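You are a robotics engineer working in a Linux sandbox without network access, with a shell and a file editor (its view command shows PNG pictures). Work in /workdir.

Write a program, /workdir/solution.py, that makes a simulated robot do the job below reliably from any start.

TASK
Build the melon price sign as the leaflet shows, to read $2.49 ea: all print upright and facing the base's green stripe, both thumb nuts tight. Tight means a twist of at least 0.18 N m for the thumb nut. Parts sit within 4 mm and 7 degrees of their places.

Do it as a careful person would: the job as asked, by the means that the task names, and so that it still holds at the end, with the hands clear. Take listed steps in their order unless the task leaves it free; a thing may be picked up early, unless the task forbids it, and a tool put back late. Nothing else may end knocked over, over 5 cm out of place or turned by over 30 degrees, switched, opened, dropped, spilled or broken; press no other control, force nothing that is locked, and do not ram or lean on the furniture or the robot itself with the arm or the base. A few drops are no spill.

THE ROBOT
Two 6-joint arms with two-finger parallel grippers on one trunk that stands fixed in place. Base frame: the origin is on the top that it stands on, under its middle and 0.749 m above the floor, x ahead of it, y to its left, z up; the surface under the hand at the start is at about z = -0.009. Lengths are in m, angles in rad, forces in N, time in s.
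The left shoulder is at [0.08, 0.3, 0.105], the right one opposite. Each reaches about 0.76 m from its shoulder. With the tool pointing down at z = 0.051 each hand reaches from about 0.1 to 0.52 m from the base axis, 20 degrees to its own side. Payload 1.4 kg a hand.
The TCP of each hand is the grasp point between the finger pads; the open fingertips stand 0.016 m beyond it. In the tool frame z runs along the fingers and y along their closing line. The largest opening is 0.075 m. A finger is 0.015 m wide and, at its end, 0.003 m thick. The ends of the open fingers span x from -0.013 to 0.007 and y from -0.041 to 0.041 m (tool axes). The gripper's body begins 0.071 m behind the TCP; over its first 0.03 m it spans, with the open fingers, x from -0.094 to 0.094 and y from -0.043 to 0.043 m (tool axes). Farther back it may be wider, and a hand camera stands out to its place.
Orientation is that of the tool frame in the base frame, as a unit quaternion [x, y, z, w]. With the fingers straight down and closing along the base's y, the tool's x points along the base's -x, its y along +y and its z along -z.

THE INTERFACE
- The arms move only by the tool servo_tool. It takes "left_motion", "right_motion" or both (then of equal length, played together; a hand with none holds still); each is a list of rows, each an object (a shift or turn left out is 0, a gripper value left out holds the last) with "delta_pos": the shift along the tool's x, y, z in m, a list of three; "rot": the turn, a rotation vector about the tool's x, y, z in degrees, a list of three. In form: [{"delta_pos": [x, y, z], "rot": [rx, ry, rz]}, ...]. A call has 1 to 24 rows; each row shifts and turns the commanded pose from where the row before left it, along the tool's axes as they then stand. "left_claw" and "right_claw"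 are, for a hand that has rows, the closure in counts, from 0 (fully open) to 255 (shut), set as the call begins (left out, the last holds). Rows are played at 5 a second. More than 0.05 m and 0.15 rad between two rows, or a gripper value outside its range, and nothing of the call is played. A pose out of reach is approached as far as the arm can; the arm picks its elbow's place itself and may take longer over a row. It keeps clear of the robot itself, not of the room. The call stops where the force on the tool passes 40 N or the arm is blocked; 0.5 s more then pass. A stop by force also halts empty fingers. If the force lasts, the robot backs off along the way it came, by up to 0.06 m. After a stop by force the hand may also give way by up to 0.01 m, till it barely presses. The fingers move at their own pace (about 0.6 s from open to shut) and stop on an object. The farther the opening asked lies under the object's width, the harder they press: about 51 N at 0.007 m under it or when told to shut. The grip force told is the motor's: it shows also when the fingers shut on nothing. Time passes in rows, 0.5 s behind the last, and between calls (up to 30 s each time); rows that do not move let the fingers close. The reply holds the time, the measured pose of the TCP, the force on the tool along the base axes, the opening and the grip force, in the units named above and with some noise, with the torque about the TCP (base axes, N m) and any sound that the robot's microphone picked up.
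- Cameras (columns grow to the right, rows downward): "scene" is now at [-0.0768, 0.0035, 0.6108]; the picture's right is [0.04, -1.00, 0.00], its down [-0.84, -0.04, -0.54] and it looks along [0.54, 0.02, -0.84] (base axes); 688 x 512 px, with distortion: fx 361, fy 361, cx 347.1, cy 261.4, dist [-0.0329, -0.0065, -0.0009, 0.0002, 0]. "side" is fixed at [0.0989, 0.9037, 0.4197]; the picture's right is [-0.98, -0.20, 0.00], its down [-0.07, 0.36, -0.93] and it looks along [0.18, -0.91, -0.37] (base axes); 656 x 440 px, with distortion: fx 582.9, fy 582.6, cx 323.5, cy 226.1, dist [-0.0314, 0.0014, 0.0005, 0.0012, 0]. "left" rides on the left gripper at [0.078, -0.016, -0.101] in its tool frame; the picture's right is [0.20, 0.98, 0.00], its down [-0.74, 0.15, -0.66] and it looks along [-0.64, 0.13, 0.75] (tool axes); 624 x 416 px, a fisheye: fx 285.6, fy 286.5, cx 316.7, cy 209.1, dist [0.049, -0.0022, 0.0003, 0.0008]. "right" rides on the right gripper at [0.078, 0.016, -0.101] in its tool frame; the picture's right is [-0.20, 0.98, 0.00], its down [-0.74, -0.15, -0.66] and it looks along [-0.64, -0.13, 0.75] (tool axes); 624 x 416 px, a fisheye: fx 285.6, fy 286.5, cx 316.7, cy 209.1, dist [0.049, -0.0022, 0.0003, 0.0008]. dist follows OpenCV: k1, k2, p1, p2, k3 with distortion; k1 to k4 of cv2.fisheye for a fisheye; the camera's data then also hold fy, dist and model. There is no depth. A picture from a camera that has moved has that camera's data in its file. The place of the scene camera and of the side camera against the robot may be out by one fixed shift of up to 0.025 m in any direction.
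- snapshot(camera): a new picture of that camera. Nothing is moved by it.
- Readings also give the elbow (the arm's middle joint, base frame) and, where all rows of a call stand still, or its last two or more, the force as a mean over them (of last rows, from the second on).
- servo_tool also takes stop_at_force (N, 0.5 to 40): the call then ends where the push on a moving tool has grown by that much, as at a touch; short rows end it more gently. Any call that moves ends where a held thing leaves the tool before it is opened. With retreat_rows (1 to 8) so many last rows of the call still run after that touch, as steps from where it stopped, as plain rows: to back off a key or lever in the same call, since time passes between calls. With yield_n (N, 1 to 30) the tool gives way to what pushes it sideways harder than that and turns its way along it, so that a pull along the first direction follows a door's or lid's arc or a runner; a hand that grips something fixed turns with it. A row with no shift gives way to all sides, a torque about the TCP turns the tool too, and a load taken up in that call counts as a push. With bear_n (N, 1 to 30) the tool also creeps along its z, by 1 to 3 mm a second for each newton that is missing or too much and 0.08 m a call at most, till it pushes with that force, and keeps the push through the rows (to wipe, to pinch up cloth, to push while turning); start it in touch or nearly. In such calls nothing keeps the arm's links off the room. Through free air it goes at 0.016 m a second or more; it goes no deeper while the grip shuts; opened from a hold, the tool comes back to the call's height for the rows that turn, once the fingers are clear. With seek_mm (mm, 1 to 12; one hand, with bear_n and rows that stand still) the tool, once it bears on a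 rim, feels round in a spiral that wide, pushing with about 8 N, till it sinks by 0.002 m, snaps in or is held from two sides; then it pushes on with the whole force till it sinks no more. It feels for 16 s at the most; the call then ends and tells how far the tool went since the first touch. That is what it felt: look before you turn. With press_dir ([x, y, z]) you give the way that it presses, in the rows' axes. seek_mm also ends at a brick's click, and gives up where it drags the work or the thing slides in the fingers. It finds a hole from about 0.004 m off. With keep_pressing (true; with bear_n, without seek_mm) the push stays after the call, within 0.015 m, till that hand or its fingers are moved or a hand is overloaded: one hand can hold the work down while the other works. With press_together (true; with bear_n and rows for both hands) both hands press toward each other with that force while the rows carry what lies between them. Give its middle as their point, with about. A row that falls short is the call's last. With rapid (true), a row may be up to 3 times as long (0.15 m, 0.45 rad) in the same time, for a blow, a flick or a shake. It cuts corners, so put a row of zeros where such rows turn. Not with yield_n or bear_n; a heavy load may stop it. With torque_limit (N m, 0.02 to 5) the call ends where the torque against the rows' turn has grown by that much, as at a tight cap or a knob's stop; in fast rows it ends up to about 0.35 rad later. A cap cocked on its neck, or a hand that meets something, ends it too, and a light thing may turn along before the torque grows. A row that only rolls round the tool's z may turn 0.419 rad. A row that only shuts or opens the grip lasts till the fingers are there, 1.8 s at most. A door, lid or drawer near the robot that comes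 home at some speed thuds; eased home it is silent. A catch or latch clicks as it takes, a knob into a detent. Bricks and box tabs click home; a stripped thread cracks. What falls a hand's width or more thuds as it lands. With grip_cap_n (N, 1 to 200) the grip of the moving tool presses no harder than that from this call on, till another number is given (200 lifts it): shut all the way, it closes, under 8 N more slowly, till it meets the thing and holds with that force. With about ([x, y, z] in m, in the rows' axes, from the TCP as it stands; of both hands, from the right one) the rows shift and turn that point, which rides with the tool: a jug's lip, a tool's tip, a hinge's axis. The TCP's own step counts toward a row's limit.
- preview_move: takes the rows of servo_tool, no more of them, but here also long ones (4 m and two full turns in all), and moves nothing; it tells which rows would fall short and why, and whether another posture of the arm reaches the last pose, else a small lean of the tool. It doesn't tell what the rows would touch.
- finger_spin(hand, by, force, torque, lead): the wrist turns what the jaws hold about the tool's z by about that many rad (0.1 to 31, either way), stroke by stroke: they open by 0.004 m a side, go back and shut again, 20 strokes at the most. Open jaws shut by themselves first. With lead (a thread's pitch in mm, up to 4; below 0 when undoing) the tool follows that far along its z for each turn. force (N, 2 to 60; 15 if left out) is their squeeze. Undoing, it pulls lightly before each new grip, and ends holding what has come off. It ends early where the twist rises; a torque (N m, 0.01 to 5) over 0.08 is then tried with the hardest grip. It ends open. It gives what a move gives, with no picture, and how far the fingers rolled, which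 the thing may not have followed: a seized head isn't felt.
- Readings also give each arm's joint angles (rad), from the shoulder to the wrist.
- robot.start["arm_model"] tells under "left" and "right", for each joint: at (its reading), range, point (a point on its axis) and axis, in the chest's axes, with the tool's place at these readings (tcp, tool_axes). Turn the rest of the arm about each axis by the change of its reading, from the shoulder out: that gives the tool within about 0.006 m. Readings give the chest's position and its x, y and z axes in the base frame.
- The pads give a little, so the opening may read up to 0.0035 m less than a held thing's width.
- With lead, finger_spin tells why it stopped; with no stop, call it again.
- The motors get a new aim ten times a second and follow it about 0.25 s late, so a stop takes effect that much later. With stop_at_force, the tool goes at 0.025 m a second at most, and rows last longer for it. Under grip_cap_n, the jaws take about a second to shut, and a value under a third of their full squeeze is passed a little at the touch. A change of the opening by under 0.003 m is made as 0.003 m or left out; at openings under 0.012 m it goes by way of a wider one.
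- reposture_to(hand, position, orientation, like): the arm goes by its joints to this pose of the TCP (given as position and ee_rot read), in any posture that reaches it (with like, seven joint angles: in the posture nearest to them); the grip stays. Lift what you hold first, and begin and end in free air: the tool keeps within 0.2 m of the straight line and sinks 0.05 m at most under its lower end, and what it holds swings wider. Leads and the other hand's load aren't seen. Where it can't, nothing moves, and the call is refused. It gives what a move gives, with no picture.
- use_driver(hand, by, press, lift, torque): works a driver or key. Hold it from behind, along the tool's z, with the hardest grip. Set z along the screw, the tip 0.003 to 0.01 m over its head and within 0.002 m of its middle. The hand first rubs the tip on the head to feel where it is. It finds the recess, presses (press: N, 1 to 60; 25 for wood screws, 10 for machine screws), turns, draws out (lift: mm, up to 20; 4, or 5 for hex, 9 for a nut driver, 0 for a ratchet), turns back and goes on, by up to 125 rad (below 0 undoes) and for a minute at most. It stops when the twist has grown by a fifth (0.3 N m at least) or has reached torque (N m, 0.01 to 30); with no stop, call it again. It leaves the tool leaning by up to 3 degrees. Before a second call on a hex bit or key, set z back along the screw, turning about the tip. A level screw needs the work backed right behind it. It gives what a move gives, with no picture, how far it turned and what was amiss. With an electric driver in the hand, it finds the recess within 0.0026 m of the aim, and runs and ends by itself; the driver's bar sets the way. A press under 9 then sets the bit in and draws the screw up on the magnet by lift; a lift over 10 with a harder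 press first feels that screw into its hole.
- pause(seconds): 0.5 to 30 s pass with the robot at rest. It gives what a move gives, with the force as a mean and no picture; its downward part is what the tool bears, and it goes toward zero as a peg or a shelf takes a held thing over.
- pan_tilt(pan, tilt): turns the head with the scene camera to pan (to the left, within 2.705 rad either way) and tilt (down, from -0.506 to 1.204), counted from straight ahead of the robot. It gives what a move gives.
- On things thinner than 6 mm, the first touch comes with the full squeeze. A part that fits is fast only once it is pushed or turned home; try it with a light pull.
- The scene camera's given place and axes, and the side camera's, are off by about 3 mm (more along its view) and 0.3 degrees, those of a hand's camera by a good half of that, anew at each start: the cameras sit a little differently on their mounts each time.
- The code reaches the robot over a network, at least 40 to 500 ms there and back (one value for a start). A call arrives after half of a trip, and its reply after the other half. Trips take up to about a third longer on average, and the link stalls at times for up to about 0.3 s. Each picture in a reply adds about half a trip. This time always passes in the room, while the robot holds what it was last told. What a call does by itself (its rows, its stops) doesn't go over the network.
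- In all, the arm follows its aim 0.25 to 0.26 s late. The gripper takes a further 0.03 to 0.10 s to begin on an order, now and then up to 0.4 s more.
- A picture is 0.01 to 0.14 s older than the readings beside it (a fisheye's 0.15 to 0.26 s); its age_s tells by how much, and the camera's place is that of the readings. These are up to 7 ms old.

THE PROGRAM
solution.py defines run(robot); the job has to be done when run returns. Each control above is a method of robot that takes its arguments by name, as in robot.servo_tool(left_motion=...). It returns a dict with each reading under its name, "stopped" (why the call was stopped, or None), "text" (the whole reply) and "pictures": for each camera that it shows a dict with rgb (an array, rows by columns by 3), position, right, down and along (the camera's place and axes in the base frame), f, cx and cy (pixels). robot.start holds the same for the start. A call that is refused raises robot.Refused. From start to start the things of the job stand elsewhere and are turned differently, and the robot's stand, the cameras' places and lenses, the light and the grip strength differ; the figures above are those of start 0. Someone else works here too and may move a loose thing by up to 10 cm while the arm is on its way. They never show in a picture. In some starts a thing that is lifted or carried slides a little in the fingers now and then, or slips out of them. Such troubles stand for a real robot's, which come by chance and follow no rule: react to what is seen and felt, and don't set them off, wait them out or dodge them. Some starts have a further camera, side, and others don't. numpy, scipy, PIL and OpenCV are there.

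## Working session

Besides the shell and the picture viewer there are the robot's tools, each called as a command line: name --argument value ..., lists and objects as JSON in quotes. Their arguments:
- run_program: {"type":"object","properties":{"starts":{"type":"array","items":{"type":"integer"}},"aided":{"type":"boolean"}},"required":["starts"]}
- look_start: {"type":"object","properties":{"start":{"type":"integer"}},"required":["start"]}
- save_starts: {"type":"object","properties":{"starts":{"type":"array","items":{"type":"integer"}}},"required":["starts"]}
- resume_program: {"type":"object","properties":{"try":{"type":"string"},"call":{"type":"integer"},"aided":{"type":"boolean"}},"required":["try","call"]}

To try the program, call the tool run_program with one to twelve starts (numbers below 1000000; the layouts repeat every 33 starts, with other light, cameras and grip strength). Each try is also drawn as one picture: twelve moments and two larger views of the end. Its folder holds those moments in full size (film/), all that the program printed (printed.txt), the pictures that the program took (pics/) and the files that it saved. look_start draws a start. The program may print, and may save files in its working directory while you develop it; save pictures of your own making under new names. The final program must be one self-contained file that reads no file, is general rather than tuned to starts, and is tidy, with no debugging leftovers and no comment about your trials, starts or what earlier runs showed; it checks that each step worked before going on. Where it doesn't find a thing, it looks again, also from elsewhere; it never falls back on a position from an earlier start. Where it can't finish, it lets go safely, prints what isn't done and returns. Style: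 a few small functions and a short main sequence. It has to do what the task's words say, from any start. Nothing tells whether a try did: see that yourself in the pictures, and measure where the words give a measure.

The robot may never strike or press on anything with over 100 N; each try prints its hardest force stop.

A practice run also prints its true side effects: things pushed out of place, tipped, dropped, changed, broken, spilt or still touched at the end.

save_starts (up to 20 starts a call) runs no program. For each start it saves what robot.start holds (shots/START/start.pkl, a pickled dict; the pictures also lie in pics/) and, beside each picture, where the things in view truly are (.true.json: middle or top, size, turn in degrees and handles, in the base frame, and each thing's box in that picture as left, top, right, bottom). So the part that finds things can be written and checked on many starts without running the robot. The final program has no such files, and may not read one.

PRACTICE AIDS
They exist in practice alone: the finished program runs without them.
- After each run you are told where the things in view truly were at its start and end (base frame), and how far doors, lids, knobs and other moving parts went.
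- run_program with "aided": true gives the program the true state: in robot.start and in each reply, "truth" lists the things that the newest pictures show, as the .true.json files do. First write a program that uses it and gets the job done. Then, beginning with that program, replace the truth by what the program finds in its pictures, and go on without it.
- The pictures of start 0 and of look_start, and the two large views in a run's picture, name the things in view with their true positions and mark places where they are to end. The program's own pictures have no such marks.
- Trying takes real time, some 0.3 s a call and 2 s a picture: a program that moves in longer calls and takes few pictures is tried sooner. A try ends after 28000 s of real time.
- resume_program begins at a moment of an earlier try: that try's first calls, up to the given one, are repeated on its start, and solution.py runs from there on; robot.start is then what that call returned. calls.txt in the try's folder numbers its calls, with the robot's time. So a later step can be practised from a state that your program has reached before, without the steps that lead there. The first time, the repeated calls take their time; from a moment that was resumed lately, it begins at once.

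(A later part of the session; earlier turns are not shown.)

```bash
cd /workdir; cat src/f_plan.py
```

```text
# ---------------------------------------------------------------- choosing grasps

STANDOFFS = np.array([PAD @ shift(z=-back) @ turn('y', lean) @ inv(PAD)
                      for back in (.04, .03, .02) for lean in (0, -.15, .15, -.3, .3)] + [shift(z=-.012)])
STANDOFF = STANDOFFS[0]
LIFT = .035
SPARE = .018
GRIP_SPOTS = {
    TILE: [(0, 54, 0), (-7, 55, .4), (7, 55, .4), (0, 34, 1), (0, 17, 1)],
    POST: [(0, 125, .2), (0, 95, 0), (0, 60, .2), (0, 25, 1)],
    STRIP: [(x, z, .5 * (x == 0) + (z - 11) / 4) for x in (-45, 0, 45) for z in (11, 15, 17.5)] + [(-85, 12, 2), (85, 12, 2)],
    PANEL: [(x, z, .5 * (x == 0) + (z > 26)) for x in (-45, 0, 45) for z in (26, 37)],
    BAR: [(0, 10.5, 0), (0, 13, .3), (-50, 12, .8), (50, 12, .8), (-85, 12, 3), (85, 12, 3)],
    NUT: [(0, 11, 0), (0, 13, .2)],
    MELON: [(0, 28, 0), (0, 35, .3), (0, 20, .3), (-20, 34, 1), (20, 34, 1), (0, 12, 1)],
    STAR: [(0, 40, 0), (-15, 40, .7), (15, 40, .7), (0, 52, .3), (0, 24, .3), (0, 13, 1)]}


def grasps_of(shape):
    """Tool poses in the part's frame, with the gripped width and a cost for each."""
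    faces = [(np.eye(4), shape.size[1])]
    faces += [(turn('z', PI / 2), shape.size[0])] * (shape is POST)
    faces += [(turn('z', a), shape.size[0]) for a in np.radians(range(20, 180, 20))] * (shape is NUT)
    found = [(shift(z=z * MM) @ face @ shift(x * MM) @ turn('z', flip) @ turn('y', tilt) @ DOWN @ inv(PAD), width, cost)
             for x, z, cost in GRIP_SPOTS[shape] for face, width in faces for flip in (0, PI)
             for tilt in np.radians(np.r_[-45:46:5, 52.5:100:7.5, -52.5:-100:-7.5, 120:241:20])]
    poses, widths, costs = map(np.array, zip(*found))
    body = np.vstack([balls for link, balls in arm_balls('left', 0)[:-4] if link == 6])
    outside = np.abs(apply(poses, body[:, :3])[:, :, None] - shape.boxes[:, :3]) - shape.boxes[:, 3:]
    fits = (norm(np.maximum(outside, 0), axis=-1).min(-1) - body[:, 3]).min(-1) > .004
    return poses[fits], widths[fits], costs[fits]


def strain(room, stages):
    """Cost of each grasp from joint limits and clearance over stages (tool poses, openings); inf if it can't be."""
    joints = [room.arm.joints(tools) for tools, _ in stages]
    spare = np.min([slack(q) for q in joints], 0)
    cost = np.where(spare > .025, (np.maximum(.2 - spare, 0) / .1) ** 2, np.inf)
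    cost += (np.maximum(np.abs(joints[0][:, 4]) - .8, 0) / .4) ** 2 + (np.maximum(.8 - joints[0][:, 2], 0) / .3) ** 2
    gap = np.full(len(cost), .008)
    for q, (_, openings) in zip(joints, stages):
        for opening in np.unique(openings):
            some = np.isfinite(cost) & (openings == opening) & (gap > .001)
            gap[some] = np.minimum(gap[some], room.clearance(q[some], opening))
    return np.where(gap > .001, cost + ((.008 - gap) / .004) ** 2, np.inf)


def handling_cost(arm, part, way, poses, widths):
    """Cost of each grasp for taking the part along a way of poses, the last of which is a wish only."""
    room, tools = Room(arm, [part], postures=[]), way[0] @ poses
    stages = [(T @ poses, widths) for T in way[:-1]] + [(tools @ T, widths + SPARE) for T in (np.eye(4), STANDOFFS[-1])]
    wishes = [(way[-1] @ poses, widths), (tools @ STANDOFF, widths + SPARE)]
    return strain(room, stages) + np.minimum(strain(room, wishes), 6) / 2 + np.arccos(np.clip(-tools[:, 2, 2], -1, 1)) ** 2


def first_possible(arm, tools):
    """The number of the first tool pose that the arm can take, else of the last."""
    q = arm.joints(tools[:-1])
    return np.argmax(np.r_[(slack(q) > .02) & (Room(arm).clearance(q, arm.opening) > .002), True])


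def above(arm, T, low, high):
    """The tool pose T raised as far as the arm can within the limits."""
    tools = shift(z=np.linspace(high, low, 8)) @ T
    return tools[first_possible(arm, tools)]


def meeting_places(cell):
    """Poses between the arms at which a part might change hands."""
    places = shift(*cell.random.uniform([.24, -.08, .2], [.4, .08, .38], (700, 3)).T)
    places[:, :3, :3] = Rotation.random(700, random_state=1).as_matrix()
    return places


def hand_over_costs(arms, poses, widths, places):
    """Cost of a hand-over between each left and each right grasp, and the joint slack of each at each place."""
    hands, spare = [], []
    for arm, tools, width in zip(arms, poses, widths):
        balls = np.array([np.vstack([b for link, b in arm_balls(arm.hand, w + .004) if link == 6]) for w in width])
        hands.append((apply(tools, balls[..., :3]), balls[0, :, 3] + .25 * np.maximum(-balls[0, :, 2], 0)))
        q = arm.joints(places @ tools[:, None])
        spare.append(np.minimum(slack(q), np.minimum(1.4 - np.abs(q[..., 4]), q[..., 2] - .5)))
    gap = np.array([ball_gaps(*hands[1], centres, hands[0][1]).min(1) for centres in hands[0][0]])
    chances = (spare[0] > .2).astype(float) @ (spare[1] > .2).T
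    cost = 7 + (np.maximum(.02 - gap, 0) / .007) ** 2 + 10 / (chances + 1)
    return np.where((gap > .005) & (chances > 3), cost, np.inf), spare


def plan(cell, job):
    """The cheapest chain of (arm, grasp, width) from where the part is to its seat; it also chooses job.turn."""
    part, (poses, widths, costs) = job.part, grasps_of(job.part.shape)
    holder = part.parent if part.parent in cell.arms else None
    if holder:
        poses, widths, costs = np.r_[poses, [inv(part.local())]], np.r_[widths, holder.opening], np.r_[costs, 0]
    begin, finish, way_up = [], [], shift(z=np.array([0, .022 if part.shape is POST else .015, LIFT])) @ part.pose()
    for arm in cell.arms:
        finish.append([handling_cost(arm, part, job.way() @ turn('z', a), poses, widths) + costs for a in job.turns])
        begin.append(np.r_[np.full(len(poses) - 1, np.inf), 0 if arm is holder else np.inf] if holder else
                     handling_cost(arm, part, way_up, poses, widths) + costs)
    begin, turns, finish = np.array(begin), np.argmin(finish, 1), np.min(finish, 1)
    cost, chain = (begin + finish).min(), [np.unravel_index(np.argmin(begin + finish), begin.shape)]
    for allowance in (7, 18, 20, 24, 30) * (part.shape is not NUT):
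        if cost > begin.min() + finish.min() + allowance:
            cost, chain = min((cost, chain), chain_of_hands(cell, poses, widths, begin, finish, job.chain))
    if part.shape in (NUT, BAR) and cost > begin.min() + finish.min() + 25 * (1 + job.relays):
        side, k = np.unravel_index(np.argmin(begin), begin.shape)
        return [(cell.arms[side], poses[k], widths[k]), cell.table]
    if not np.isfinite(cost):
        raise Setback(f'no grasp for the {part.name}')
    job.turn, job.chain = job.turns[turns[chain[-1]]], [k for _, k in chain[1:]]
    return [(cell.arms[side], poses[k], widths[k]) for side, k in chain]


def chain_of_hands(cell, poses, widths, begin, finish, favourites):
    """Shortest way over hand-overs among some of the grasps; returns its cost and a list of (side, grasp number)."""
    chosen = [np.unique([*np.argsort(begin[side])[:60], *np.argsort(finish[side])[:60], *favourites,
                         *cell.random.choice(len(poses), 90)]) for side in (0, 1)]
    across = hand_over_costs(cell.arms, [poses[k] for k in chosen], [widths[k] for k in chosen], meeting_places(cell))[0]
    nodes = [(side, k) for side in (0, 1) for k in chosen[side]]
    steps, n = np.full((len(nodes),) * 2, np.inf), len(across)
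    steps[:n, n:], steps[n:, :n] = across, across.T
    last = to_go = np.array([finish[node] for node in nodes])
    for _ in range(3):
        to_go = np.minimum(to_go, (steps + to_go).min(1))
    chain = [np.argmin([begin[node] for node in nodes] + to_go)]
    while to_go[chain[-1]] < last[chain[-1]]:
        chain.append(np.argmin(steps[chain[-1]] + to_go))
    return begin[nodes[chain[0]]] + to_go[chain[0]], [nodes[i] for i in chain]


def viewpoints(arm, focus, postures=None, distances=(.14, .4)):
    """Readings at which the arm is well clear and its camera has the point in view."""
    random, count = arm.cell.random, 9000
    cameras = np.tile(np.eye(4), (count, 1, 1))
    cameras[:, :3, :3] = Rotation.from_quat(random.normal(size=(count, 4))).as_matrix()
    aside = turn('y', random.uniform(-.6, .6, count)) @ turn('x', random.uniform(-.5, -.1, count))
    q = arm.joints(shift(*focus) @ cameras @ shift(z=-random.uniform(*distances, count)) @ aside @ inv(arm.camera.local()))
    q = q[(slack(q) > .08) & (np.abs(q[:, 4]) < 1.2) & (q[:, 2] > .5)]
    return q[Room(arm, postures=postures).clearance(q, .075) > .025]


def doubt_after(arm, q, things, wanted):
    """Variance left in the wanted combinations of numbers after a picture of things from the readings q."""
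    here, arm.q = arm.q, q
    *_, numbers, _, H = View(arm).edges(things)
    arm.q = here
    cov = 9 * arm.cell.belief.cov + 1e-7 * np.eye(H.shape[1])
    information = inv(cov) + H.T / (.2 + .06 * np.bincount(numbers)[numbers]) @ H
    return np.trace(wanted @ np.linalg.solve(information, wanted.T))


def take_view(arm, things, focus, wanted, postures=None):
    """Moves the empty hand to where its camera tells most about the wanted numbers, if it can get there."""
    choices = viewpoints(arm, focus, postures)
    eyes = (arm.frames(choices)[-1] @ arm.camera.local())[:, :3, 3] - focus
    choices = choices[eyes[:, 2] > .3 * norm(eyes, axis=1)][:60]
    open_to(arm, .075)
    for q in sorted(choices, key=lambda q: doubt_after(arm, q, things, wanted))[:4]:
        path = route(arm, q)
        if path:
            follow(arm, path)
            return True
    return False


def point_sway(frame, point):
    """How a point of the room that rides on the frame shifts with the uncertain numbers."""
    return (adjoint(shift(*-point)) @ frame.sway())[:3]
```

```bash
cd /workdir; cat src/h_task.py dev/hooks.py dev/m1.py; cat mk.sh
```

```text
# ---------------------------------------------------------------- taking and handing over

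def take_hold(arm, part, grasp, width):
    """Goes to the part, closes in on it by sight and grips it."""
    open_to(arm, width + SPARE)
    standoff = STANDOFFS[first_possible(arm, part.pose() @ grasp @ STANDOFFS)]
    travel(arm, arm.joints(part.pose() @ grasp @ standoff))
    for _ in range(2):
        look(arm)
        settle(arm, lambda: part.pose() @ grasp @ standoff, .002)
    steer(arm, part.pose() @ grasp @ STANDOFFS[-1])
    look(arm)
    settle(arm, lambda: part.pose() @ grasp)
    arm.grip(0, wait=4)
    note('GRIP', arm.opening * 1000)
    if not max(.001, width - .006) < arm.opening < width + .002:
        let_go(arm, width)
        raise Setback(f'the {part.name} is not between the fingers')
    slip = untwist(inv(arm.pose()) @ part.pose() @ grasp) * [1, 0, 1, 0, 1, 0]
    part.attach(arm, twist(slip) @ inv(grasp), doubt([1, .5, 1], [.7, 1.2, .7], grasp))


def pick(arm, part, grasp, width):
    make_way(arm.other(), [arm.joints(part.pose() @ grasp @ STANDOFF)])
    take_hold(arm, part, grasp, width)
    for T in (shift(z=.008) @ arm.pose(), above(arm, arm.pose(), .03, .06)):
        steer(arm, T, pace=.15)
    look(arm)


def hand_over(arm, part, grasp, width):
    """The arm takes the part out of the other hand."""
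    giver, places = arm.other(), np.vstack([meeting_places(arm.cell) for _ in range(3)])
    hold, openings = places @ inv(part.local()), np.full(len(places), width + SPARE)
    cost = strain(Room(arm, [part], []), [(places @ grasp, openings), (places @ grasp @ STANDOFF, openings)])
    cost += strain(Room(giver, postures=[]), [(hold, openings), (hold @ STANDOFF, openings)])
    places, hold, cost = (a[np.isfinite(cost)] for a in (places, hold, cost))
    if not len(places):
        raise Setback(f'no place to hand over the {part.name}')
    gap = np.minimum(Room(giver, postures=[]).clearance(giver.joints(hold), giver.opening, True),
                     Room(arm, [part], []).clearance(arm.joints(places @ grasp @ STANDOFF), width + SPARE))
    cost += (np.maximum(.05 - gap, 0) / .015) ** 2 + .3 * norm(giver.joints(hold) - giver.q, axis=1)
    meeting = giver.joints(hold[np.argmin(cost)])
    make_way(arm, [meeting])
    travel(giver, meeting)
    look(giver)
    take_hold(arm, part, grasp, width)
    let_go(giver, giver.opening)
    look(arm)


def let_go(arm, width):
    arm.grip(width + SPARE, wait=3)
    steer(arm, arm.pose() @ STANDOFFS[first_possible(arm, arm.pose() @ STANDOFFS)])


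def put_down(arm):
    """Sets the held part on a free patch of the table, if possible where both arms reach it."""
    cell, part, room = arm.cell, arm.held(), Room(arm, postures=[])
    x, y, yaw = cell.random.uniform([.14, -.5, -PI], [.5, .5, PI], (3000, 3)).T
    spots = cell.table.pose() @ shift(x, y) @ turn('z', yaw)
    tools, openings = spots @ inv(part.local()), np.full(len(spots), arm.opening + SPARE)
    cost = strain(room, [(shift(z=z) @ tools, openings) for z in (.004, LIFT)])
    room.poses, room.halves = room.poses[1:], room.halves[1:]
    space = room.gaps(apply(spots, part.shape.points), 0).min(1)
    cost += np.where(space > .015, .3 / np.clip(space, .015, .1), np.inf)
    cost += sum(40 * np.maximum(np.hypot(x - .06, y - .3 * s) - .42, 0) for s in SIDE.values())
    if not np.isfinite(cost.min()):
        raise Setback(f'no room to put down the {part.name}')
    spot, tool = spots[np.argmin(cost)], tools[np.argmin(cost)]
    make_way(arm.other(), [arm.joints(tool)])
    travel(arm, arm.joints(shift(z=LIFT) @ tool))
    settle(arm, lambda: shift(z=.006) @ tool, .002)
    steer(arm, shift(z=-.003) @ tool, pace=.1)
    part.attach(cell.table, inv(cell.table.pose()) @ spot, doubt([3, 3, 0], [0, 0, 2]))
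    let_go(arm, arm.opening)
    look(arm)


def fetch(cell, job):
    """Gets the part into the hand that can seat it."""
    for _ in range(8):
        (arm, *grip), *rest = plan(cell, job)
        if job.part.parent is not arm:
            pick(arm, job.part, *grip)
        elif not rest:
            return arm
        elif rest[0] is cell.table:
            job.relays += 1
            put_down(arm)
        else:
            hand_over(arm.other(), job.part, *rest[0][1:])
    raise Setback(f'no hand can seat the {job.part.name}')


# ---------------------------------------------------------------- seating

class Job:
    """A part and its way in: marks are where its two ends enter, as (thing, x, z); depth is how far it then sinks."""

    def __init__(self, part, marks, half, depth, rise=.02, turns=(0,)):
        self.part, self.marks, self.half, self.depth, self.rise, self.turns = part, marks, half, depth, rise, turns
        self.turn, self.long, self.cameras, self.chain, self.relays = 0, half > .1, [], [], 0

    def mouth(self, end=0):
        """The frame where the end -1 or 1 of the part, or its middle, enters."""
        frames = [host.pose() @ shift(x, 0, z) for host, x, z in self.marks]
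        a, b = (T[:3, 3] for T in frames)
        y = np.cross(frames[0][:3, 2] + frames[1][:3, 2], b - a)
        axes = np.transpose([b - a, y, np.cross(b - a, y)])
        T = shift(*(a + b + end * (b - a)) / 2)
        T[:3, :3] = axes / norm(axes, axis=0)
        return T

    def seat(self):
        return self.mouth() @ shift(z=-self.depth)

    def way(self):
        """Poses that the hand has to take the part through."""
        swings = [turn('z', a) @ shift(z=z) for a in (-.6, .6) for z in (0, self.depth)] * (self.part.shape is NUT)
        return self.seat() @ np.array([np.eye(4), *swings, shift(z=self.depth + .009), shift(z=self.depth + self.rise)])

    def foot(self, end=0):
        return turn('z', -self.turn) @ shift(end * self.half)

    def miss(self, end=0):
        """Where that end of the part is against its mouth."""
        return (inv(self.mouth(end)) @ self.part.pose() @ self.foot(end))[:3, 3]

    def tool(self, offset, end=0):
        """The tool pose that holds that end at an offset from its mouth."""
        return self.mouth(end) @ offset @ inv(self.part.local() @ self.foot(end))


def watch(job):
    """Looks at the part and its seat, both of which may have given a little."""
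    arm = job.cameras[0]
    if arm.held():
        job.part.loosen(job.part.slide(.2, .3))
    shake(arm.cell)
    for camera in job.cameras:
        look(camera)
    note('   ..', job.miss(-1) * 1000, job.miss(1) * 1000, arm.cell.last[arm.hand + '_contact_force'], 'sd',
         1000 * np.sqrt(np.diag((lambda Q: Q @ arm.cell.belief.cov @ Q.T)(wanted(job)))))


def shake(cell):
    """The parts of the sign may have rocked in their seats, or come back to rest."""
    base, *parts = cell.family(cell.things['base'])
    for part in parts:
        cell.belief.blur(part.at, .8 * part.play(), keep=.6)


def wanted(job):
    rows = []
    for end, (host, _, _) in zip((-1, 1), job.marks):
        point = job.mouth(end)[:3, 3]
        rows.append(job.mouth()[:3, :3].T @ (point_sway(job.part, point) - point_sway(host, point)))
    return np.vstack(rows)


def call_watcher(arm, job):
    """Brings the other camera to watch the part go in."""
    postures = [arm.q] + [arm.joints(job.tool(shift(z=z)) @ back) for z in (0, -job.depth) for back in (np.eye(4), STANDOFF)]
    things = [job.part] + arm.cell.family(job.marks[0][0])
    if take_view(arm.other(), things, job.mouth()[:3, 3], wanted(job) * np.tile([.7, 1, .5], 2)[:, None], postures):
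        job.cameras.append(arm.other())


def enter(arm, job, end=0, slant=np.eye(4)):
    """Lines an end of the part up over its mouth and lowers it; tells whether it went in."""
    def hover(height):
        steer(arm, job.tool(shift(z=height) @ slant, end))
        learn(arm, job.tool(shift(z=height if height > .002 else job.miss(end)[2]) @ slant, end))

    def astray():
        return max(np.abs((job.miss(e) - slant[:3, 3])[:2] * [.4 if end else 1, 1]).max() for e in ([end] if end else [-1, 1]))

    for attempt in range(4):
        for _ in range(3):
            hover(.003)
            if astray() < .0006:
                break
        watch(job)
        if astray() < .0008:
            break
    height = min(job.miss(end)[2], .003)
    while job.miss(end)[2] > -.003:
        if job.miss(end)[2] - height > (.004 if end else .007):
            return False
        height -= .002
        note('down', height * 1000)
        hover(height)
        watch(job)
    return True


def push_home(arm, job):
    height = job.miss()[2]
    while job.miss()[2] - height < .007 and height > -job.depth - .012:
        height = min(height, job.miss()[2]) - (.012 if height > .02 - job.depth else .004)
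        steer(arm, job.tool(shift(z=height)), pace=.15)
        note('push', height * 1000, job.miss() * 1000)
        if job.long:
            watch(job)
    watch(job)
    return job.miss()[2] < .003 - job.depth


def bring(arm, job):
    make_way(arm.other(), [arm.joints(job.tool(shift(z=z))) for z in (0, job.rise)])
    travel(arm, arm.joints(above(arm, job.tool(np.eye(4)), .01, job.rise)))
    job.cameras = [arm]
    watch(job)
    settle(arm, lambda: above(arm, job.tool(np.eye(4)), .01, job.rise), .002)
    first = int(np.sign((inv(job.mouth()) @ arm.camera.pose())[0, 3]))
    steps = [(end, shift(-.002 * end * (job.part.shape is not BAR)) @ turn('y', .052 * first)) for end in (first, -first)]
    steps = steps if job.long else [(0, np.eye(4))]
    steer(arm, job.tool(shift(z=.009) @ steps[0][1], steps[0][0]), pace=.2)
    call_watcher(arm, job)
    watch(job)
    return steps


def seat(arm, job):
    for step in bring(arm, job):
        note('STEP', step[:1])
        if not any(enter(arm, job, *step) for _ in range(4)):
            raise Setback(f'the {job.part.name} does not go in')
    if not push_home(arm, job):
        raise Setback(f'the {job.part.name} sticks')
    host = job.marks[0][0].root() if job.long else job.marks[0][0]
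    job.part.attach(host, inv(host.pose()) @ job.seat(), job.part.play())
    job.turn = 0
    let_go(arm, arm.opening)
    shake(arm.cell)
    for camera in job.cameras:
        look(camera)
    note('SITS', job.miss(-1) * 1000, job.miss(1) * 1000)


def jobs_of(things):
    base, bar, posts = things['base'], things['cross bar'], [things['post 1'], things['post 2']]

    def into(name, host, x, half, depth, **options):
        return Job(things[name], [(host, x + end * half, host.shape.size[2]) for end in (-1, 1)], abs(half), depth, **options)

    jobs = [into(f'tile {sign}', base, .041 * (i - 2), .018, .012, rise=.07) for i, sign in enumerate(['$', '2.', '4', '9', 'ea'])]
    jobs += [into('post 1', base, -.116, .012, .019, rise=.07), into('post 2', base, .116, -.012, .019, rise=.07)]
    jobs += [Job(things[name], [(post, .0057, .143) for post in posts], .1103, depth, rise=.03)
             for name, depth in (('origin strip', .0665), ('name panel', .049))]
    jobs += [Job(bar, [(post, STUD * MM, .167) for post in posts], .119, .024, turns=(0, PI))]
    jobs += [Job(things[f'nut {i + 1}'], [(post, STUD * MM + x, .167) for x in (-MM, MM)], MM, .012,
                 turns=np.radians(range(0, 360, 30))) for i, post in enumerate(posts)]
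    return jobs + [into('melon topper', bar, -.045, .012, .009), into('star topper', bar, .045, .012, .009)]


SURVEY = [(.25, -1), (-.4, -1), (-1.05, -1), (-.5, 0), (.25, 0), (.9, 1), (.25, 1)]


def raise_arms(cell):
    for arm in cell.arms:
        arm.drive([np.r_[arm.q[0], .1, 1.2, 1.45, 0, 0], PARK])


def calibrate_camera(arm):
    """Places the camera against its own open fingers."""
    photo, fingers = Photo(arm), Frame(arm.cell.belief, arm, np.eye(4), doubt(.2, .2))
    photo.covers, fingers.shape = [], OPEN_FINGERS
    photo.match([fingers], least=.6)


def survey(cell):
    """Takes pictures of the whole table from above with both hands."""
    photos = []
    for arm in cell.arms:
        s = SIDE[arm.hand]
        for pan, roll in SURVEY:
            arm.drive([np.array([s * pan, -.3, 1.45, 1.48, -.15 * s * roll, 1.57 * s * roll])])
            photos.append(Photo(arm))
        arm.drive([PARK])
    return photos


# ---- development hooks
import pickle, time
np.set_printoptions(precision=1, suppress=True, linewidth=200)
LOG = open('log.txt', 'w'); CELL = []; NPIC = [0]; TRUTH = {}
def note(*a):
    print('%4.0f' % (CELL[0].last['time'] if CELL else 0), *[('%.2f' % x if isinstance(x, float) else x) for x in a], file=LOG, flush=True)
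_read = Cell.read
def read_(self, reply):
    self.last = reply; CELL[:] = [self]; _read(self, reply)
Cell.read = read_
def freeze(cell):
    names = {id(a): a.hand for a in cell.arms}; names.update({id(t): n for n, t in cell.things.items()}); names[id(cell.table)] = 'table'
    shapes = {id(v): k for k, v in globals().items() if isinstance(v, Shape)}
    return dict(mean=cell.belief.mean.copy(), cov=cell.belief.cov.astype(np.float64), time=cell.last['time'], calls=cell.robot.calls,
        things=[(n, shapes[id(t.shape)], names[id(t.parent)], t.rest, t.at) for n, t in cell.things.items()],
        arms=[{k: getattr(a, k) for k in ('q', 'lash', 'bias', 'aim', 'bend', 'opening')} | dict(mount=a.camera.rest) for a in cell.arms])
class Spy:
    def __init__(s, robot): s.r, s.start, s.Refused, s.calls = robot, robot.start, robot.Refused, 0
    def __getattr__(s, name):
        def call(**kw):
            r = getattr(s.r, name)(**kw); s.calls += 1
            if r.get('stopped'): note('STOP', r['stopped'])
            for l in r.get('text', '').split('\n'):
                if l.strip() and 'joints allow' not in l and not l.startswith(('time', 'left_', 'right_', 'chest', 'head ', 'taken')): note(l[:200])
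            if name == 'snapshot':
                NPIC[0] += 1
                for t in r.get('truth', []): TRUTH[t['name']] = t
                with open('shots.pkl', 'ab') as f: pickle.dump((kw['camera'], freeze(CELL[0]), r.get('truth')), f)
            return r
        return call
_look = look
def look(arm, *a, **k):
    before = arm.pose(); t = time.process_time(); p = _look(arm, *a, **k)
    note('  pic', NPIC[0], arm.hand[0], untwist(inv(before) @ arm.pose())[:3] * 1000, ' '.join('%s:%d/%d' % (x.name.replace(' ', '')[-7:], p.found[x], p.expected[x]) for x in p.expected if p.expected[x] > 4 and (p.share(x) < .5 or x.parent in arm.cell.arms or x.name == 'base')))
    return p
_plan = plan
def plan(cell, job):
    t = time.process_time(); c = _plan(cell, job)
    note('PLAN', job.part.name, 'call', cell.robot.calls, [(a.hand, (G @ PAD)[[0, 2], 3].round(3).tolist(), round(np.degrees(np.arctan2(G[2, 0], -G[2, 2])))) for a, G, w in c[:1 if c[-1] is cell.table else 9]] + [('T', 0, '')] * (c[-1] is cell.table), time.process_time() - t)
    return c
def from_truth(cell):
    by = collections.defaultdict(list)
    for t in cell.robot.start['truth']: by[t['name']].append(shift(*t['centre'][:2]) @ turn('z', np.radians(t['yaw'])))
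    flat = doubt([6, 6, 0], [0, 0, 1.5])
    add = lambda n, s, T: Thing(cell, n, s, cell.table, T, flat)
    add('base', BASE, by['sign base'][0]); add('cross bar', BAR, by['cross bar'][0])
    for i in (1, 2): add(f'nut {i}', NUT, by['thumb nut'][i - 1])
    h = add('tile holder', TILE_HOLDER, by['dollar tile'][0] @ shift(.027, .035))
    for i, n in enumerate('9 $ 7 2. 5 ea 4 3.'.split()):
        Thing(cell, 'tile ' + n, TILE, h, shift((i % 4 - 1.5) * .054, *((-.035, .006) if i < 4 else (.035, .038))), doubt(.3, .5))
    h = add('post holder', POST_HOLDER, by['star topper'][0] @ shift(-.028))
    for n, s, x, z in (('post 1', POST, -.102, .005), ('post 2', POST, -.042, .005), ('star topper', STAR, .028, .015), ('melon topper', MELON, .11, .015)):
        Thing(cell, n, s, h, shift(x, 0, z), doubt(.4, .3))
    h = add('panel holder', PANEL_HOLDER, by['name panel'][0] @ shift(0, -.025))
    Thing(cell, 'name panel', PANEL, h, shift(0, .025, .004), doubt(.4, .3))
    S = by['origin strip'][0]
    if norm((inv(h.local()) @ S)[:2, 3] - [0, -.025]) < .006: Thing(cell, 'origin strip', STRIP, h, shift(0, -.025, .008), doubt(.4, .3))
    else: add('origin strip', STRIP, S)
def dev_survey(cell):
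    [calibrate_camera(a) for a in cell.arms]; raise_arms(cell); photos = survey(cell); align_cameras(photos); from_truth(cell)
    for p in photos:
        with p: p.match_all()
    note('survey', [round(sum(p.found.values()) / (1 + sum(p.expected.values())), 2).item() for p in photos if p.expected])
    t = TRUTH.get('leaflet'); note(t)
    if t: Thing(cell, 'leaflet', LEAFLET, cell.table, shift(*t['centre'][:2]) @ turn('z', np.radians(t['yaw'])) @ shift(0, -.096), doubt([10, 10, 0], [0, 0, 2]))
def begin(robot):
    st = {k: v for k, v in robot.start.items()}; pickle.dump(st, open('start.pkl', 'wb'))
    cell = Cell(Spy(robot)); cell.read(robot.start); return cell
def resume(robot, run, pic):
    """Goes on from the belief saved with a picture of an earlier try."""
    f = open(f'/workdir/runs/{run}/shots.pkl', 'rb')
    for _ in range(pic): _, st, _ = pickle.load(f)
    now = robot.start; spy = Spy(robot); spy.start = pickle.load(open(f'/workdir/runs/{run}/start.pkl', 'rb')); pickle.dump(spy.start, open('start.pkl', 'wb'))
    cell = Cell(spy); by = {a.hand: a for a in cell.arms}; by['table'] = cell.table; spy.calls = st['calls']
    for n, s, p, rest, at in st['things']: by[n] = Thing(cell, n, globals()[s], None, rest, doubt(0, 0)); by[n].at = at
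    for n, s, p, rest, at in st['things']: by[n].parent = by[p]
    for a, d in zip(cell.arms, st['arms']): a.__dict__.update(d); a.camera.rest = d['mount']
    cell.belief.mean, cell.belief.cov = st['mean'], st['cov']; cell.read(robot.pause(seconds=.5))
    return cell
def swing_range(arm, job):
    angles, room = np.radians(np.arange(-70, 71, 5)), Room(arm, [job.part])
    q = [arm.joints(job.tool(shift(z=z) @ turn('z', angles))) for z in (.003, -job.depth)]
    blocked = np.any([(slack(some) < .04) | (room.clearance(some, .04) < .001) for some in q], 0)
    return max(angles[blocked & (angles < 0)], default=-1.3) + .09, min(angles[blocked & (angles > 0)], default=1.3) - .09
def swing(arm, centre, grasp, angles, pace=1, **options):
    q = arm.joints(centre @ turn('z', np.linspace(*angles, int(abs(angles[1] - angles[0]) / .12 / pace) + 2)) @ grasp)
    try: arm.drive(np.clip(q[1:] + lead(arm, np.diff(q, axis=0)), LOW, HIGH), **options)
    except Setback as e: return str(e)
def nuts_truth(cell):
    f = open('shots.pkl', 'rb')
    while f.peek(1): t = pickle.load(f)[2]
    return [(x['centre'], x['yaw'], x['tilt']) for x in t if x['name'] == 'thumb nut' and x['centre'][2] > .1 or x['name'] == 'sign base']
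def nut_test(arm, job):
    cell, nut = arm.cell, job.part
    bring(arm, job)
    for _ in range(3):
        steer(arm, job.tool(shift(z=.003))); learn(arm, job.tool(shift(z=.003))); watch(job)
    for h in (.001, -.001, -.003, -.005, -.007):
        steer(arm, job.tool(shift(z=h))); learn(arm, job.tool(shift(z=job.miss()[2]))); watch(job); note('H', h * 1000, nuts_truth(cell))
    low, high = swing_range(arm, job); note('range', low, high)
    grasp = inv(nut.local() @ job.foot()); post = job.marks[0][0]; a = 0
    for k in range(45):
        centre = job.mouth() @ shift(z=job.miss()[2] - .001)
        stop = swing(arm, centre, grasp, (a, low), torque_limit=.3)
        note('STROKE', k, stop, job.miss() * 1000, cell.last[arm.hand + '_contact_force'], cell.last[arm.hand + '_wrist_torque'], arm.opening * 1000)
        a = untwist(inv(centre) @ arm.pose() @ inv(grasp))[5]
        if k < 2: watch(job); note(nuts_truth(cell))
        nut.attach(post, shift(STUD * MM, 0, .166 + job.miss()[2]), doubt([.5, .5, 1], [1, 1, 0]))
        arm.grip(.04, wait=2); swing(arm, centre, grasp, (a, high)); a = high

        watch(job); note(nuts_truth(cell))
        settle(arm, lambda: job.mouth() @ shift(z=job.miss()[2]) @ turn('z', high) @ grasp, .0015, 2)
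        arm.grip(0, wait=3)
        if arm.opening < .015: return note('lost')
        nut.attach(arm, inv(arm.pose()) @ nut.pose(), doubt(1, 1))
def run(robot):
    import traceback
    cell = begin(robot); dev_survey(cell); J = jobs_of(cell.things)
    for job in J[5:]:
        try: (nut_test if job.part.shape is NUT else seat)(fetch(cell, job), job)
        except Exception as e: print(job.part.name, e); note(traceback.format_exc()); return
cat /workdir/src/*.py /workdir/dev/hooks.py /workdir/dev/$1.py > /workdir/solution.py
```

```bash
cd /workdir; sh mk.sh m1; cat dev/dryall.sh dev/dry.py; cat ed lg; cat dev/lib.py
```

```text
(python3 dry.py "$1[::2]" > /tmp/dry0.txt 2>&1) & python3 dry.py "$1[1::2]" > /tmp/dry1.txt 2>&1; wait
cat /tmp/dry0.txt /tmp/dry1.txt | grep -o "^[0-9][0-9]* \|!!.*\|.*Error.*" | sed "s/array//g; s/\['fetch', 'plan', 'plan'\]//" | tr '\n' ' ' | sed 's/!!/\n!!/g'
"""Kinematic dry run: ideal arm, no pictures."""
exec(open("/workdir/dev/lib.py").read())
import traceback
os.chdir('/tmp');exec(open('/workdir/dev/hooks.py').read())
class Sim:
    class Refused(Exception): pass
    def __init__(s,n):
        s.start=load(n);s.start['truth']=truth(n);c=Cell(Fake(n));s.T={a.hand:a.aim for a in c.arms};s.w={h:.075 for h in SIDE};s.t=0;s.calls=0;s.q={a.hand:a.q for a in c.arms}
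    def reply(s):
        r=dict(stopped=None,time=s.t,text='');s.calls+=1
        for h in SIDE:
            c=joints_for(h,s.T[h]);q=s.q[h]=np.clip(s.q[h],c-FRICTION*.8,c+FRICTION*.8);k=SIDE[h]
            r.update({h+'_joint angles':[-k*q[0],q[1],0,q[2],q[3],k*q[4]+PI/2,k*q[5]],h+'_position':links(h,q)[-1][:3,3],h+'_grip_width':s.w[h],h+'_wrist_torque':[0,0,0],h+'_contact_force':[0,0,0]})
        return r
    def pause(s,seconds): s.t+=seconds;return s.reply()
    def servo_tool(s,**k):
        for h in SIDE:
            for r in k.get(h+'_motion',[]):
                assert norm(r['delta_pos'])<=.05 and np.radians(norm(r.get('rot',0)))<=.15,r
                s.T[h]=s.T[h]@twist(np.r_[r['delta_pos'],np.radians(r.get('rot',[0,0,0]))]);s.t+=.2
            if h+'_claw' in k: s.w[h]=.075*(1-k[h+'_claw']/255) or s.width
        s.t+=.7;return s.reply()
class Blind(View):
    def __init__(s,arm): s.arm,s.cell=arm,arm.cell;s.expected=collections.defaultdict(lambda:50);s.found=s.expected;arm.cell.robot.t+=.8
    def share(s,t): return 1
look=lambda arm,*a,**k:Blind(arm)
_th=take_hold
def take_hold(arm,part,grasp,width): arm.cell.robot.width=width;return _th(arm,part,grasp,width)
def push_home(arm,job): steer(arm,job.tool(shift(z=-job.depth)));return True
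align_cameras=None
def note(*a):
    if a[0]=='PLAN' and cell.things[a[1]].parent not in cell.arms: print(a[1].replace('tile ','').replace(' ','')[:5]+':'+'>'.join(h[0]+str(t) for h,_,t in a[4]),end=' ',flush=True)
for n in eval(sys.argv[1]):
    t=time.time();cell=Cell(Sim(n));cell.read(cell.robot.start);from_truth(cell);raise_arms(cell);print(n,end=' ')
    for job in jobs_of(cell.things):
        try: seat(fetch(cell,job),job)
        except Setback as e:
            tb=e.__traceback__
            while tb.tb_next: tb=tb.tb_next
            L=tb.tb_frame.f_locals;info=''
            if 'begin' in L: info=[[sorted(set(np.degrees(np.arctan2(L['poses'][np.isfinite(c),2,0],-L['poses'][np.isfinite(c),2,2])).round().astype(int).tolist())) for c in L[k]] for k in('begin','finish')];info=[[x[:1]+x[-1:] for x in y] for y in info]
            if 'path' in L:
                a=L['arm'];g=Room(a).check(np.array([a.q,L['q']]),a.opening,True)[1];info=a.q,L['q'],g.min(1)*1000,g.argmin(1),g.shape[1]
            print('\n   !!',job.part.name,e,info,[f.name for f in traceback.extract_tb(e.__traceback__)[1:]]);b=cell.things['base'];job.part.attach(b,inv(b.pose())@job.seat(),doubt(1,1))
            for a in cell.arms: a.drive([PARK])
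    print('sim %d s, cpu %d s'%(cell.robot.t,time.time()-t))
#!/usr/bin/env python3
"""Patch tool. Blocks:  @@ k sub|all / old / == / new ;  @@ k span / start / == / end-or-empty / == / new ;  @@ k add / text"""
import glob,sys,re
text=sys.stdin.read();open('/tmp/last.patch','w').write(text)
for block in re.split(r'^@@ ',text,flags=re.M)[1:]:
    head,_,body=block.partition('\n');k,op=head.split()
    f=glob.glob(f'/workdir/src/{k}_*.py')[0] if len(k)==1 else '/workdir/dev/'+k
    s=open(f).read();P=re.split(r'^==\n',body,flags=re.M);Q=[p[:-1] for p in P]
    if op=='add': s+=body
    elif s.count(Q[0])==0 or (s.count(Q[0])>1 and op!='all'): print('FAILED',s.count(Q[0]),head,Q[0][:80]);continue
    elif op in('sub','all'): s=s.replace(Q[0],Q[1])
    else:
        i=s.index(Q[0]);j=s.find(Q[1],i+1) if Q[1] else len(s)
        if j<0: print('FAILED end',head,Q[1]);continue
        gap=re.search(r'\n*$',s[i:j]).group() if Q[1] else '\n'
        s=s[:i]+(P[2].rstrip('\n')+gap if P[2].strip() else '')+s[j:]
    open(f,'w').write(s)
for f in glob.glob('/workdir/src/*.py'): compile(open(f).read(),f,'exec')
#!/bin/sh
# lg RUN pattern n [nopic]
grep -A400 -m1 "$2" /workdir/runs/$1/log.txt | grep -v "${4:-zzzz}" | head -$3 | sed 's/ sd .*//; s/  */ /g' | cut -c1-150
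import os; os.environ['OMP_NUM_THREADS']='1'; os.environ['OPENBLAS_NUM_THREADS']='1'
import sys,glob,pickle,json,time; sys.path.insert(0,'/workdir/dev')
from mont import load,truth,mont,save,crop
for _f in sorted(glob.glob('/workdir/src/*.py')): exec(compile(open(_f).read(),_f,'exec'))
np.set_printoptions(precision=2,suppress=True,linewidth=170)
cv2.setNumThreads(1)
def note(*a): pass
class Fake:
    class Refused(Exception): pass
    def __init__(s,n): s.start=load(n) if isinstance(n,int) else n
def shots(run):
    d=glob.glob(f'/workdir/runs/{run}')[0];out=[]
    with open(d+'/shots.pkl','rb') as f:
        while f.peek(1): out.append(pickle.load(f))
    files=sorted((x for x in glob.glob(d+'/pics/*.png') if not os.path.basename(x).startswith('000')),key=lambda x:int(os.path.basename(x).split('_')[0]))[-len(out):]
    return pickle.load(open(d+'/start.pkl','rb')),[o+(f,) for o,f in zip(out,files)]
def thaw(start,st):
    cell=Cell(Fake(start));by={a.hand:a for a in cell.arms};by['table']=cell.table
    for n,s,p,rest,at in st['things']: by[n]=Thing(cell,n,globals()[s],None,rest,doubt(0,0));by[n].at=at
    for n,s,p,rest,at in st['things']: by[n].parent=by[p]
    for a,d in zip(cell.arms,st['arms']): a.__dict__.update(d);a.camera.rest=d['mount']
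    cell.belief.mean,cell.belief.cov=st['mean'].copy(),st['cov'].astype(float)
    return cell
def photo_of(cell,hand,file):
    arm=cell.arms[hand=='right'];cell.robot.pause=lambda **k:None;rd=cell.read;cell.read=lambda r:None
    cell.robot.snapshot=lambda camera:{'pictures':{camera:{'rgb':cv2.imread(file)[...,::-1].copy()}}}
    p=Photo(arm);cell.read=rd;return p
def overlay(p,k=2,mask=True):
    im=(255*(p.rgb/255.)**.7).astype(np.uint8)
    im=cv2.resize(im,None,fx=k,fy=k,interpolation=cv2.INTER_CUBIC)
    if mask: cv2.drawContours(im,[c*k for c in cv2.findContours(1-np.max([c[0] for c in p.covers],0),1,1)[0]],-1,(0,0,255))
    if p.cell.things:
        for u in p.edges(list(p.cell.things.values()))[0]:
            x,y=((u+.5)*k-.5).round().astype(int);im[y:y+2,x:x+2]=(255,0,255)
    return im
def survey_of(run):
    """A fresh cell with the survey pictures of a run."""
    start,S=shots(run);st=dict(S[2][1]);st['things']=[];cell=thaw(start,st);P=[]
    for h,st,tr,f in S[2:16]:
        for a,d in zip(cell.arms,st['arms']): a.__dict__.update(d)
        P.append(photo_of(cell,h,f))
    return cell,P,S
```

```bash
cd /workdir/dev; sh dryall.sh "[0,8]"; cat /tmp/dry0.txt /tmp/dry1.txt
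```

```text
0  8  0 $:l-20 2.:l-15 4:l-20 9:l-20 ea:l-20 post1:l-25 post2:l-15 origi:r-20 namep:r-25 cross:r-25 nut1:r-20 nut2:l-20 melon:l-25 start:l-25 sim 803 s, cpu 35 s
8 $:l-15 2.:l-20 4:r-20 9:r-30 ea:r-30 post1:l-20 post2:r-25 origi:r-20 namep:r-25 cross:r-30 nut1:r-20 nut2:r-20 melon:l-30 start:l-45 sim 778 s, cpu 31 s
```

run_program --starts '[20,8,2,10,4]' --aided true

```text
start 20: the program ran to its end; ended at 1375 s after 1228 calls; force stops 1, the hardest at 40 N; side effects: sign melon is still touched; picture: runs/017_start20/film.png
truly, at the start (base frame, m): sign base middle [0.293, -0.047, 0.005], turned -104.0 degrees; nine tile middle [0.196, 0.352, 0.033], turned -77.0 degrees; dollar tile middle [0.208, 0.299, 0.033], turned -77.0 degrees; two tile middle [0.232, 0.194, 0.033], turned -77.0 degrees; each tile middle [0.276, 0.315, 0.065], turned -77.0 degrees; four tile middle [0.288, 0.262, 0.065], turned -77.0 degrees; grooved post middle [0.445, 0.318, 0.081], turned -88.0 degrees; grooved post middle [0.447, 0.258, 0.081], turned -88.0 degrees; origin strip middle [0.449, -0.247, 0.002], turned 104.0 degrees; name panel middle [0.259, -0.404, 0.021], turned -108.0 degrees; cross bar middle [0.364, -0.41, -0.001], turned -95.0 degrees; melon topper middle [0.451, 0.106, 0.03], turned -88.0 degrees; star topper middle [0.449, 0.188, 0.042], turned -88.0 degrees; thumb nut middle [0.158, 0.043, 0.001], turned -63.0 degrees; thumb nut middle [0.149, -0.102, 0.001], turned -176.0 degrees; three tile middle [0.3, 0.209, 0.065], turned -77.0 degrees
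truly, at the end (base frame, m): sign base middle [0.293, -0.047, 0.005], turned -104.0 degrees; nine tile middle [0.202, 0.355, 0.034], turned -77.0 degrees; dollar tile middle [0.213, 0.31, 0.038], turned -75.0 degrees; two tile middle [0.236, 0.195, 0.033], turned -78.0 degrees; each tile middle [0.282, 0.316, 0.065], turned -78.0 degrees; four tile middle [0.294, 0.262, 0.065], turned -78.0 degrees; grooved post middle [0.188, 0.28, 0.029], turned -103.0 degrees; grooved post middle [0.266, -0.16, 0.081], turned 76.0 degrees; origin strip middle [0.285, -0.03, 0.02], turned -103.0 degrees; name panel middle [0.229, -0.008, -0.004], turned -103.0 degrees; cross bar middle [0.098, 0.183, 0.008], turned 76.0 degrees; melon topper middle [0.45, 0.106, 0.088], turned -88.0 degrees; star topper middle [0.448, 0.188, 0.042], turned -89.0 degrees; thumb nut middle [0.115, 0.302, 0.008], turned -137.0 degrees; thumb nut middle [0.195, -0.321, 0.001], turned -143.0 degrees; post holder middle [0.446, 0.216, 0.005], turned -89.0 degrees
melon topper no free way for the left arm

start 8: the program ran to its end; ended at 1746 s after 1381 calls; force stops 0; side effects: sign nut0 on the floor; picture: runs/017_start8/film.png
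truly, at the start (base frame, m): sign base middle [0.257, -0.149, 0.005], turned -87.0 degrees; nine tile middle [0.222, 0.219, 0.033], turned -91.0 degrees; dollar tile middle [0.221, 0.165, 0.033], turned -91.0 degrees; two tile middle [0.219, 0.057, 0.033], turned -91.0 degrees; each tile middle [0.291, 0.164, 0.065], turned -91.0 degrees; four tile middle [0.29, 0.11, 0.065], turned -91.0 degrees; grooved post middle [0.384, 0.15, 0.081], turned -89.0 degrees; grooved post middle [0.385, 0.09, 0.081], turned -89.0 degrees; origin strip middle [0.23, -0.484, 0.01], turned -127.0 degrees; name panel middle [0.27, -0.514, 0.02], turned -127.0 degrees; cross bar middle [0.406, -0.38, -0.001], turned -87.0 degrees; melon topper middle [0.388, -0.062, 0.03], turned -89.0 degrees; star topper middle [0.386, 0.02, 0.041], turned -89.0 degrees; thumb nut middle [0.375, -0.147, 0.0], turned 75.0 degrees; thumb nut middle [0.118, -0.124, 0.0], turned -83.0 degrees; five tile middle [0.292, 0.218, 0.065], turned -91.0 degrees
truly, at the end (base frame, m): sign base middle [0.257, -0.149, 0.005], turned -87.0 degrees; nine tile middle [0.222, 0.219, 0.033], turned -91.0 degrees; dollar tile middle [0.221, 0.165, 0.033], turned -91.0 degrees; two tile middle [0.219, 0.057, 0.033], turned -91.0 degrees; each tile middle [0.291, 0.164, 0.065], turned -91.0 degrees; four tile middle [0.29, 0.11, 0.065], turned -91.0 degrees; grooved post middle [0.254, -0.035, 0.081], turned -87.0 degrees; grooved post middle [0.269, -0.285, 0.074], turned 86.0 degrees; origin strip middle [0.267, -0.162, 0.019], turned -83.0 degrees; name panel middle [0.34, -0.132, 0.011], turned -58.0 degrees; cross bar middle [0.272, -0.153, 0.143], turned 98.0 degrees; melon topper middle [0.321, -0.132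, 0.019], turned -77.0 degrees; star topper middle [0.287, -0.198, 0.17], turned -82.0 degrees; thumb nut middle [-1.938, 0.363, -0.74], turned 2.0 degrees; thumb nut middle [0.288, -0.359, 0.006], turned 175.0 degrees; three tile middle [0.289, 0.056, 0.065], turned -91.0 degrees

start 2: the program ran to its end; ended at 158 s after 122 calls; force stops 0; side effects: sign post0 is still touched; picture: runs/017_start2/film.png
truly, at the start (base frame, m): sign base middle [0.339, -0.183, 0.008], turned -81.0 degrees; nine tile middle [0.226, 0.177, 0.036], turned -101.0 degrees; dollar tile middle [0.216, 0.124, 0.036], turned -101.0 degrees; two tile middle [0.195, 0.018, 0.036], turned -101.0 degrees; each tile middle [0.284, 0.11, 0.068], turned -101.0 degrees; four tile middle [0.274, 0.057, 0.068], turned -101.0 degrees; grooved post middle [0.435, 0.137, 0.084], turned -70.0 degrees; grooved post middle [0.456, 0.081, 0.084], turned -70.0 degrees; origin strip middle [0.174, -0.426, 0.005], turned -113.0 degrees; name panel middle [0.373, -0.544, 0.023], turned -81.0 degrees; cross bar middle [0.486, -0.55, 0.002], turned -72.0 degrees; melon topper middle [0.509, -0.061, 0.033], turned -70.0 degrees; star topper middle [0.48, 0.016, 0.044], turned -70.0 degrees; thumb nut middle [0.449, -0.266, 0.003], turned -50.0 degrees; thumb nut middle [0.175, -0.169, 0.003], turned 71.0 degrees; five tile middle [0.295, 0.163, 0.068], turned -101.0 degrees
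truly, at the end (base frame, m): sign base middle [0.339, -0.183, 0.008], turned -81.0 degrees; nine tile middle [0.226, 0.177, 0.036], turned -101.0 degrees; dollar tile middle [0.216, 0.124, 0.036], turned -101.0 degrees; two tile middle [0.195, 0.018, 0.036], turned -101.0 degrees; each tile middle [0.284, 0.11, 0.068], turned -101.0 degrees; four tile middle [0.274, 0.057, 0.068], turned -101.0 degrees; grooved post middle [0.321, -0.068, 0.099], turned -83.0 degrees; grooved post middle [0.456, 0.081, 0.084], turned -70.0 degrees; origin strip middle [0.174, -0.426, 0.005], turned -113.0 degrees; name panel middle [0.373, -0.544, 0.023], turned -81.0 degrees; cross bar middle [0.486, -0.55, 0.002], turned -72.0 degrees; melon topper middle [0.509, -0.061, 0.033], turned -70.0 degrees; star topper middle [0.48, 0.016, 0.044], turned -70.0 degrees; thumb nut middle [0.449, -0.266, 0.003], turned -50.0 degrees; thumb nut middle [0.175, -0.169, 0.003], turned 71.0 degrees; three tile middle [0.264, 0.004, 0.068], turned -101.0 degrees
post 1 the post 1 sticks

start 10: the program ran to its end; ended at 2002 s after 1662 calls; force stops 0; side effects: sign post1 is still touched; sign nut1 is still touched; picture: runs/017_start10/film.png
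truly, at the start (base frame, m): sign base middle [0.253, -0.091, 0.005], turned 67.0 degrees; nine tile middle [0.21, 0.271, 0.033], turned -76.0 degrees; dollar tile middle [0.223, 0.219, 0.033], turned -76.0 degrees; two tile middle [0.249, 0.114, 0.033], turned -76.0 degrees; each tile middle [0.291, 0.235, 0.065], turned -76.0 degrees; four tile middle [0.304, 0.183, 0.065], turned -76.0 degrees; grooved post middle [0.422, 0.218, 0.081], turned -88.0 degrees; grooved post middle [0.424, 0.158, 0.081], turned -88.0 degrees; origin strip middle [0.22, -0.258, 0.002], turned -1.0 degrees; name panel middle [0.298, -0.392, 0.02], turned -74.0 degrees; cross bar middle [0.422, -0.246, -0.001], turned -79.0 degrees; melon topper middle [0.43, 0.006, 0.03], turned -88.0 degrees; star topper middle [0.427, 0.088, 0.041], turned -88.0 degrees; thumb nut middle [0.565, -0.269, 0.0], turned -105.0 degrees; thumb nut middle [0.442, -0.068, 0.0], turned -59.0 degrees; five tile middle [0.278, 0.288, 0.065], turned -76.0 degrees
truly, at the end (base frame, m): sign base middle [0.259, -0.092, 0.005], turned 64.0 degrees; nine tile middle [0.21, 0.271, 0.033], turned -76.0 degrees; dollar tile middle [0.223, 0.219, 0.033], turned -76.0 degrees; two tile middle [0.249, 0.114, 0.033], turned -76.0 degrees; each tile middle [0.291, 0.235, 0.065], turned -76.0 degrees; four tile middle [0.304, 0.183, 0.065], turned -76.0 degrees; grooved post middle [0.338, -0.273, 0.004], turned 76.0 degrees; grooved post middle [0.31, 0.011, 0.081], turned -115.0 degrees; origin strip middle [0.242, -0.107, 0.019], turned 69.0 degrees; name panel middle [0.282, -0.138, 0.019], turned 70.0 degrees; cross bar middle [0.429, -0.176, 0.004], turned 76.0 degrees; melon topper middle [0.43, 0.006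, 0.03], turned -88.0 degrees; star topper middle [0.426, 0.088, 0.041], turned -88.0 degrees; thumb nut middle [0.413, -0.294, 0.006], turned -105.0 degrees; thumb nut middle [0.311, 0.013, 0.159], turned -53.0 degrees; three tile middle [0.317, 0.13, 0.065], turned -76.0 degrees
melon topper no free way for the left arm

start 4: the program ran to its end; ended at 757 s after 682 calls; force stops 1, the hardest at 40 N; side effects: none; picture: runs/017_start4/film.png
truly, at the start (base frame, m): sign base middle [0.192, -0.231, 0.006], turned 98.0 degrees; nine tile middle [0.171, 0.14, 0.034], turned -71.0 degrees; dollar tile middle [0.189, 0.089, 0.034], turned -71.0 degrees; two tile middle [0.225, -0.013, 0.034], turned -71.0 degrees; each tile middle [0.255, 0.112, 0.066], turned -71.0 degrees; four tile middle [0.273, 0.061, 0.066], turned -71.0 degrees; grooved post middle [0.393, 0.127, 0.082], turned -92.0 degrees; grooved post middle [0.391, 0.067, 0.082], turned -92.0 degrees; origin strip middle [0.137, -0.466, 0.003], turned 97.0 degrees; name panel middle [0.349, -0.516, 0.022], turned -86.0 degrees; cross bar middle [0.458, -0.521, 0.0], turned 116.0 degrees; melon topper middle [0.384, -0.085, 0.031], turned -92.0 degrees; star topper middle [0.388, -0.003, 0.043], turned -92.0 degrees; thumb nut middle [0.513, 0.12, 0.002], turned 76.0 degrees; thumb nut middle [0.292, -0.376, 0.002], turned -11.0 degrees; five tile middle [0.237, 0.163, 0.066], turned -71.0 degrees
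truly, at the end (base frame, m): sign base middle [0.192, -0.231, 0.006], turned 98.0 degrees; nine tile middle [0.171, 0.14, 0.034], turned -71.0 degrees; dollar tile middle [0.189, 0.089, 0.034], turned -71.0 degrees; two tile middle [0.225, -0.013, 0.034], turned -71.0 degrees; each tile middle [0.255, 0.112, 0.066], turned -71.0 degrees; four tile middle [0.273, 0.061, 0.066], turned -71.0 degrees; grooved post middle [0.209, -0.346, 0.082], turned 98.0 degrees; grooved post middle [0.175, -0.116, 0.082], turned -82.0 degrees; origin strip middle [0.192, -0.23, 0.084], turned 98.0 degrees; name panel middle [0.192, -0.232, 0.117], turned 98.0 degrees; cross bar middle [0.192, -0.232, 0.147], turned -82.0 degrees; melon topper middle [0.384, -0.085, 0.031], turned -92.0 degrees; star topper middle [0.388, -0.003, 0.043], turned -92.0 degrees; thumb nut middle [0.545, 0.099, 0.002], turned 70.0 degrees; thumb nut middle [0.292, -0.376, 0.002], turned -11.0 degrees; post holder middle [0.389, 0.025, 0.006], turned -92.0 degrees
nut 1 the nut 1 is not between the fingers
```

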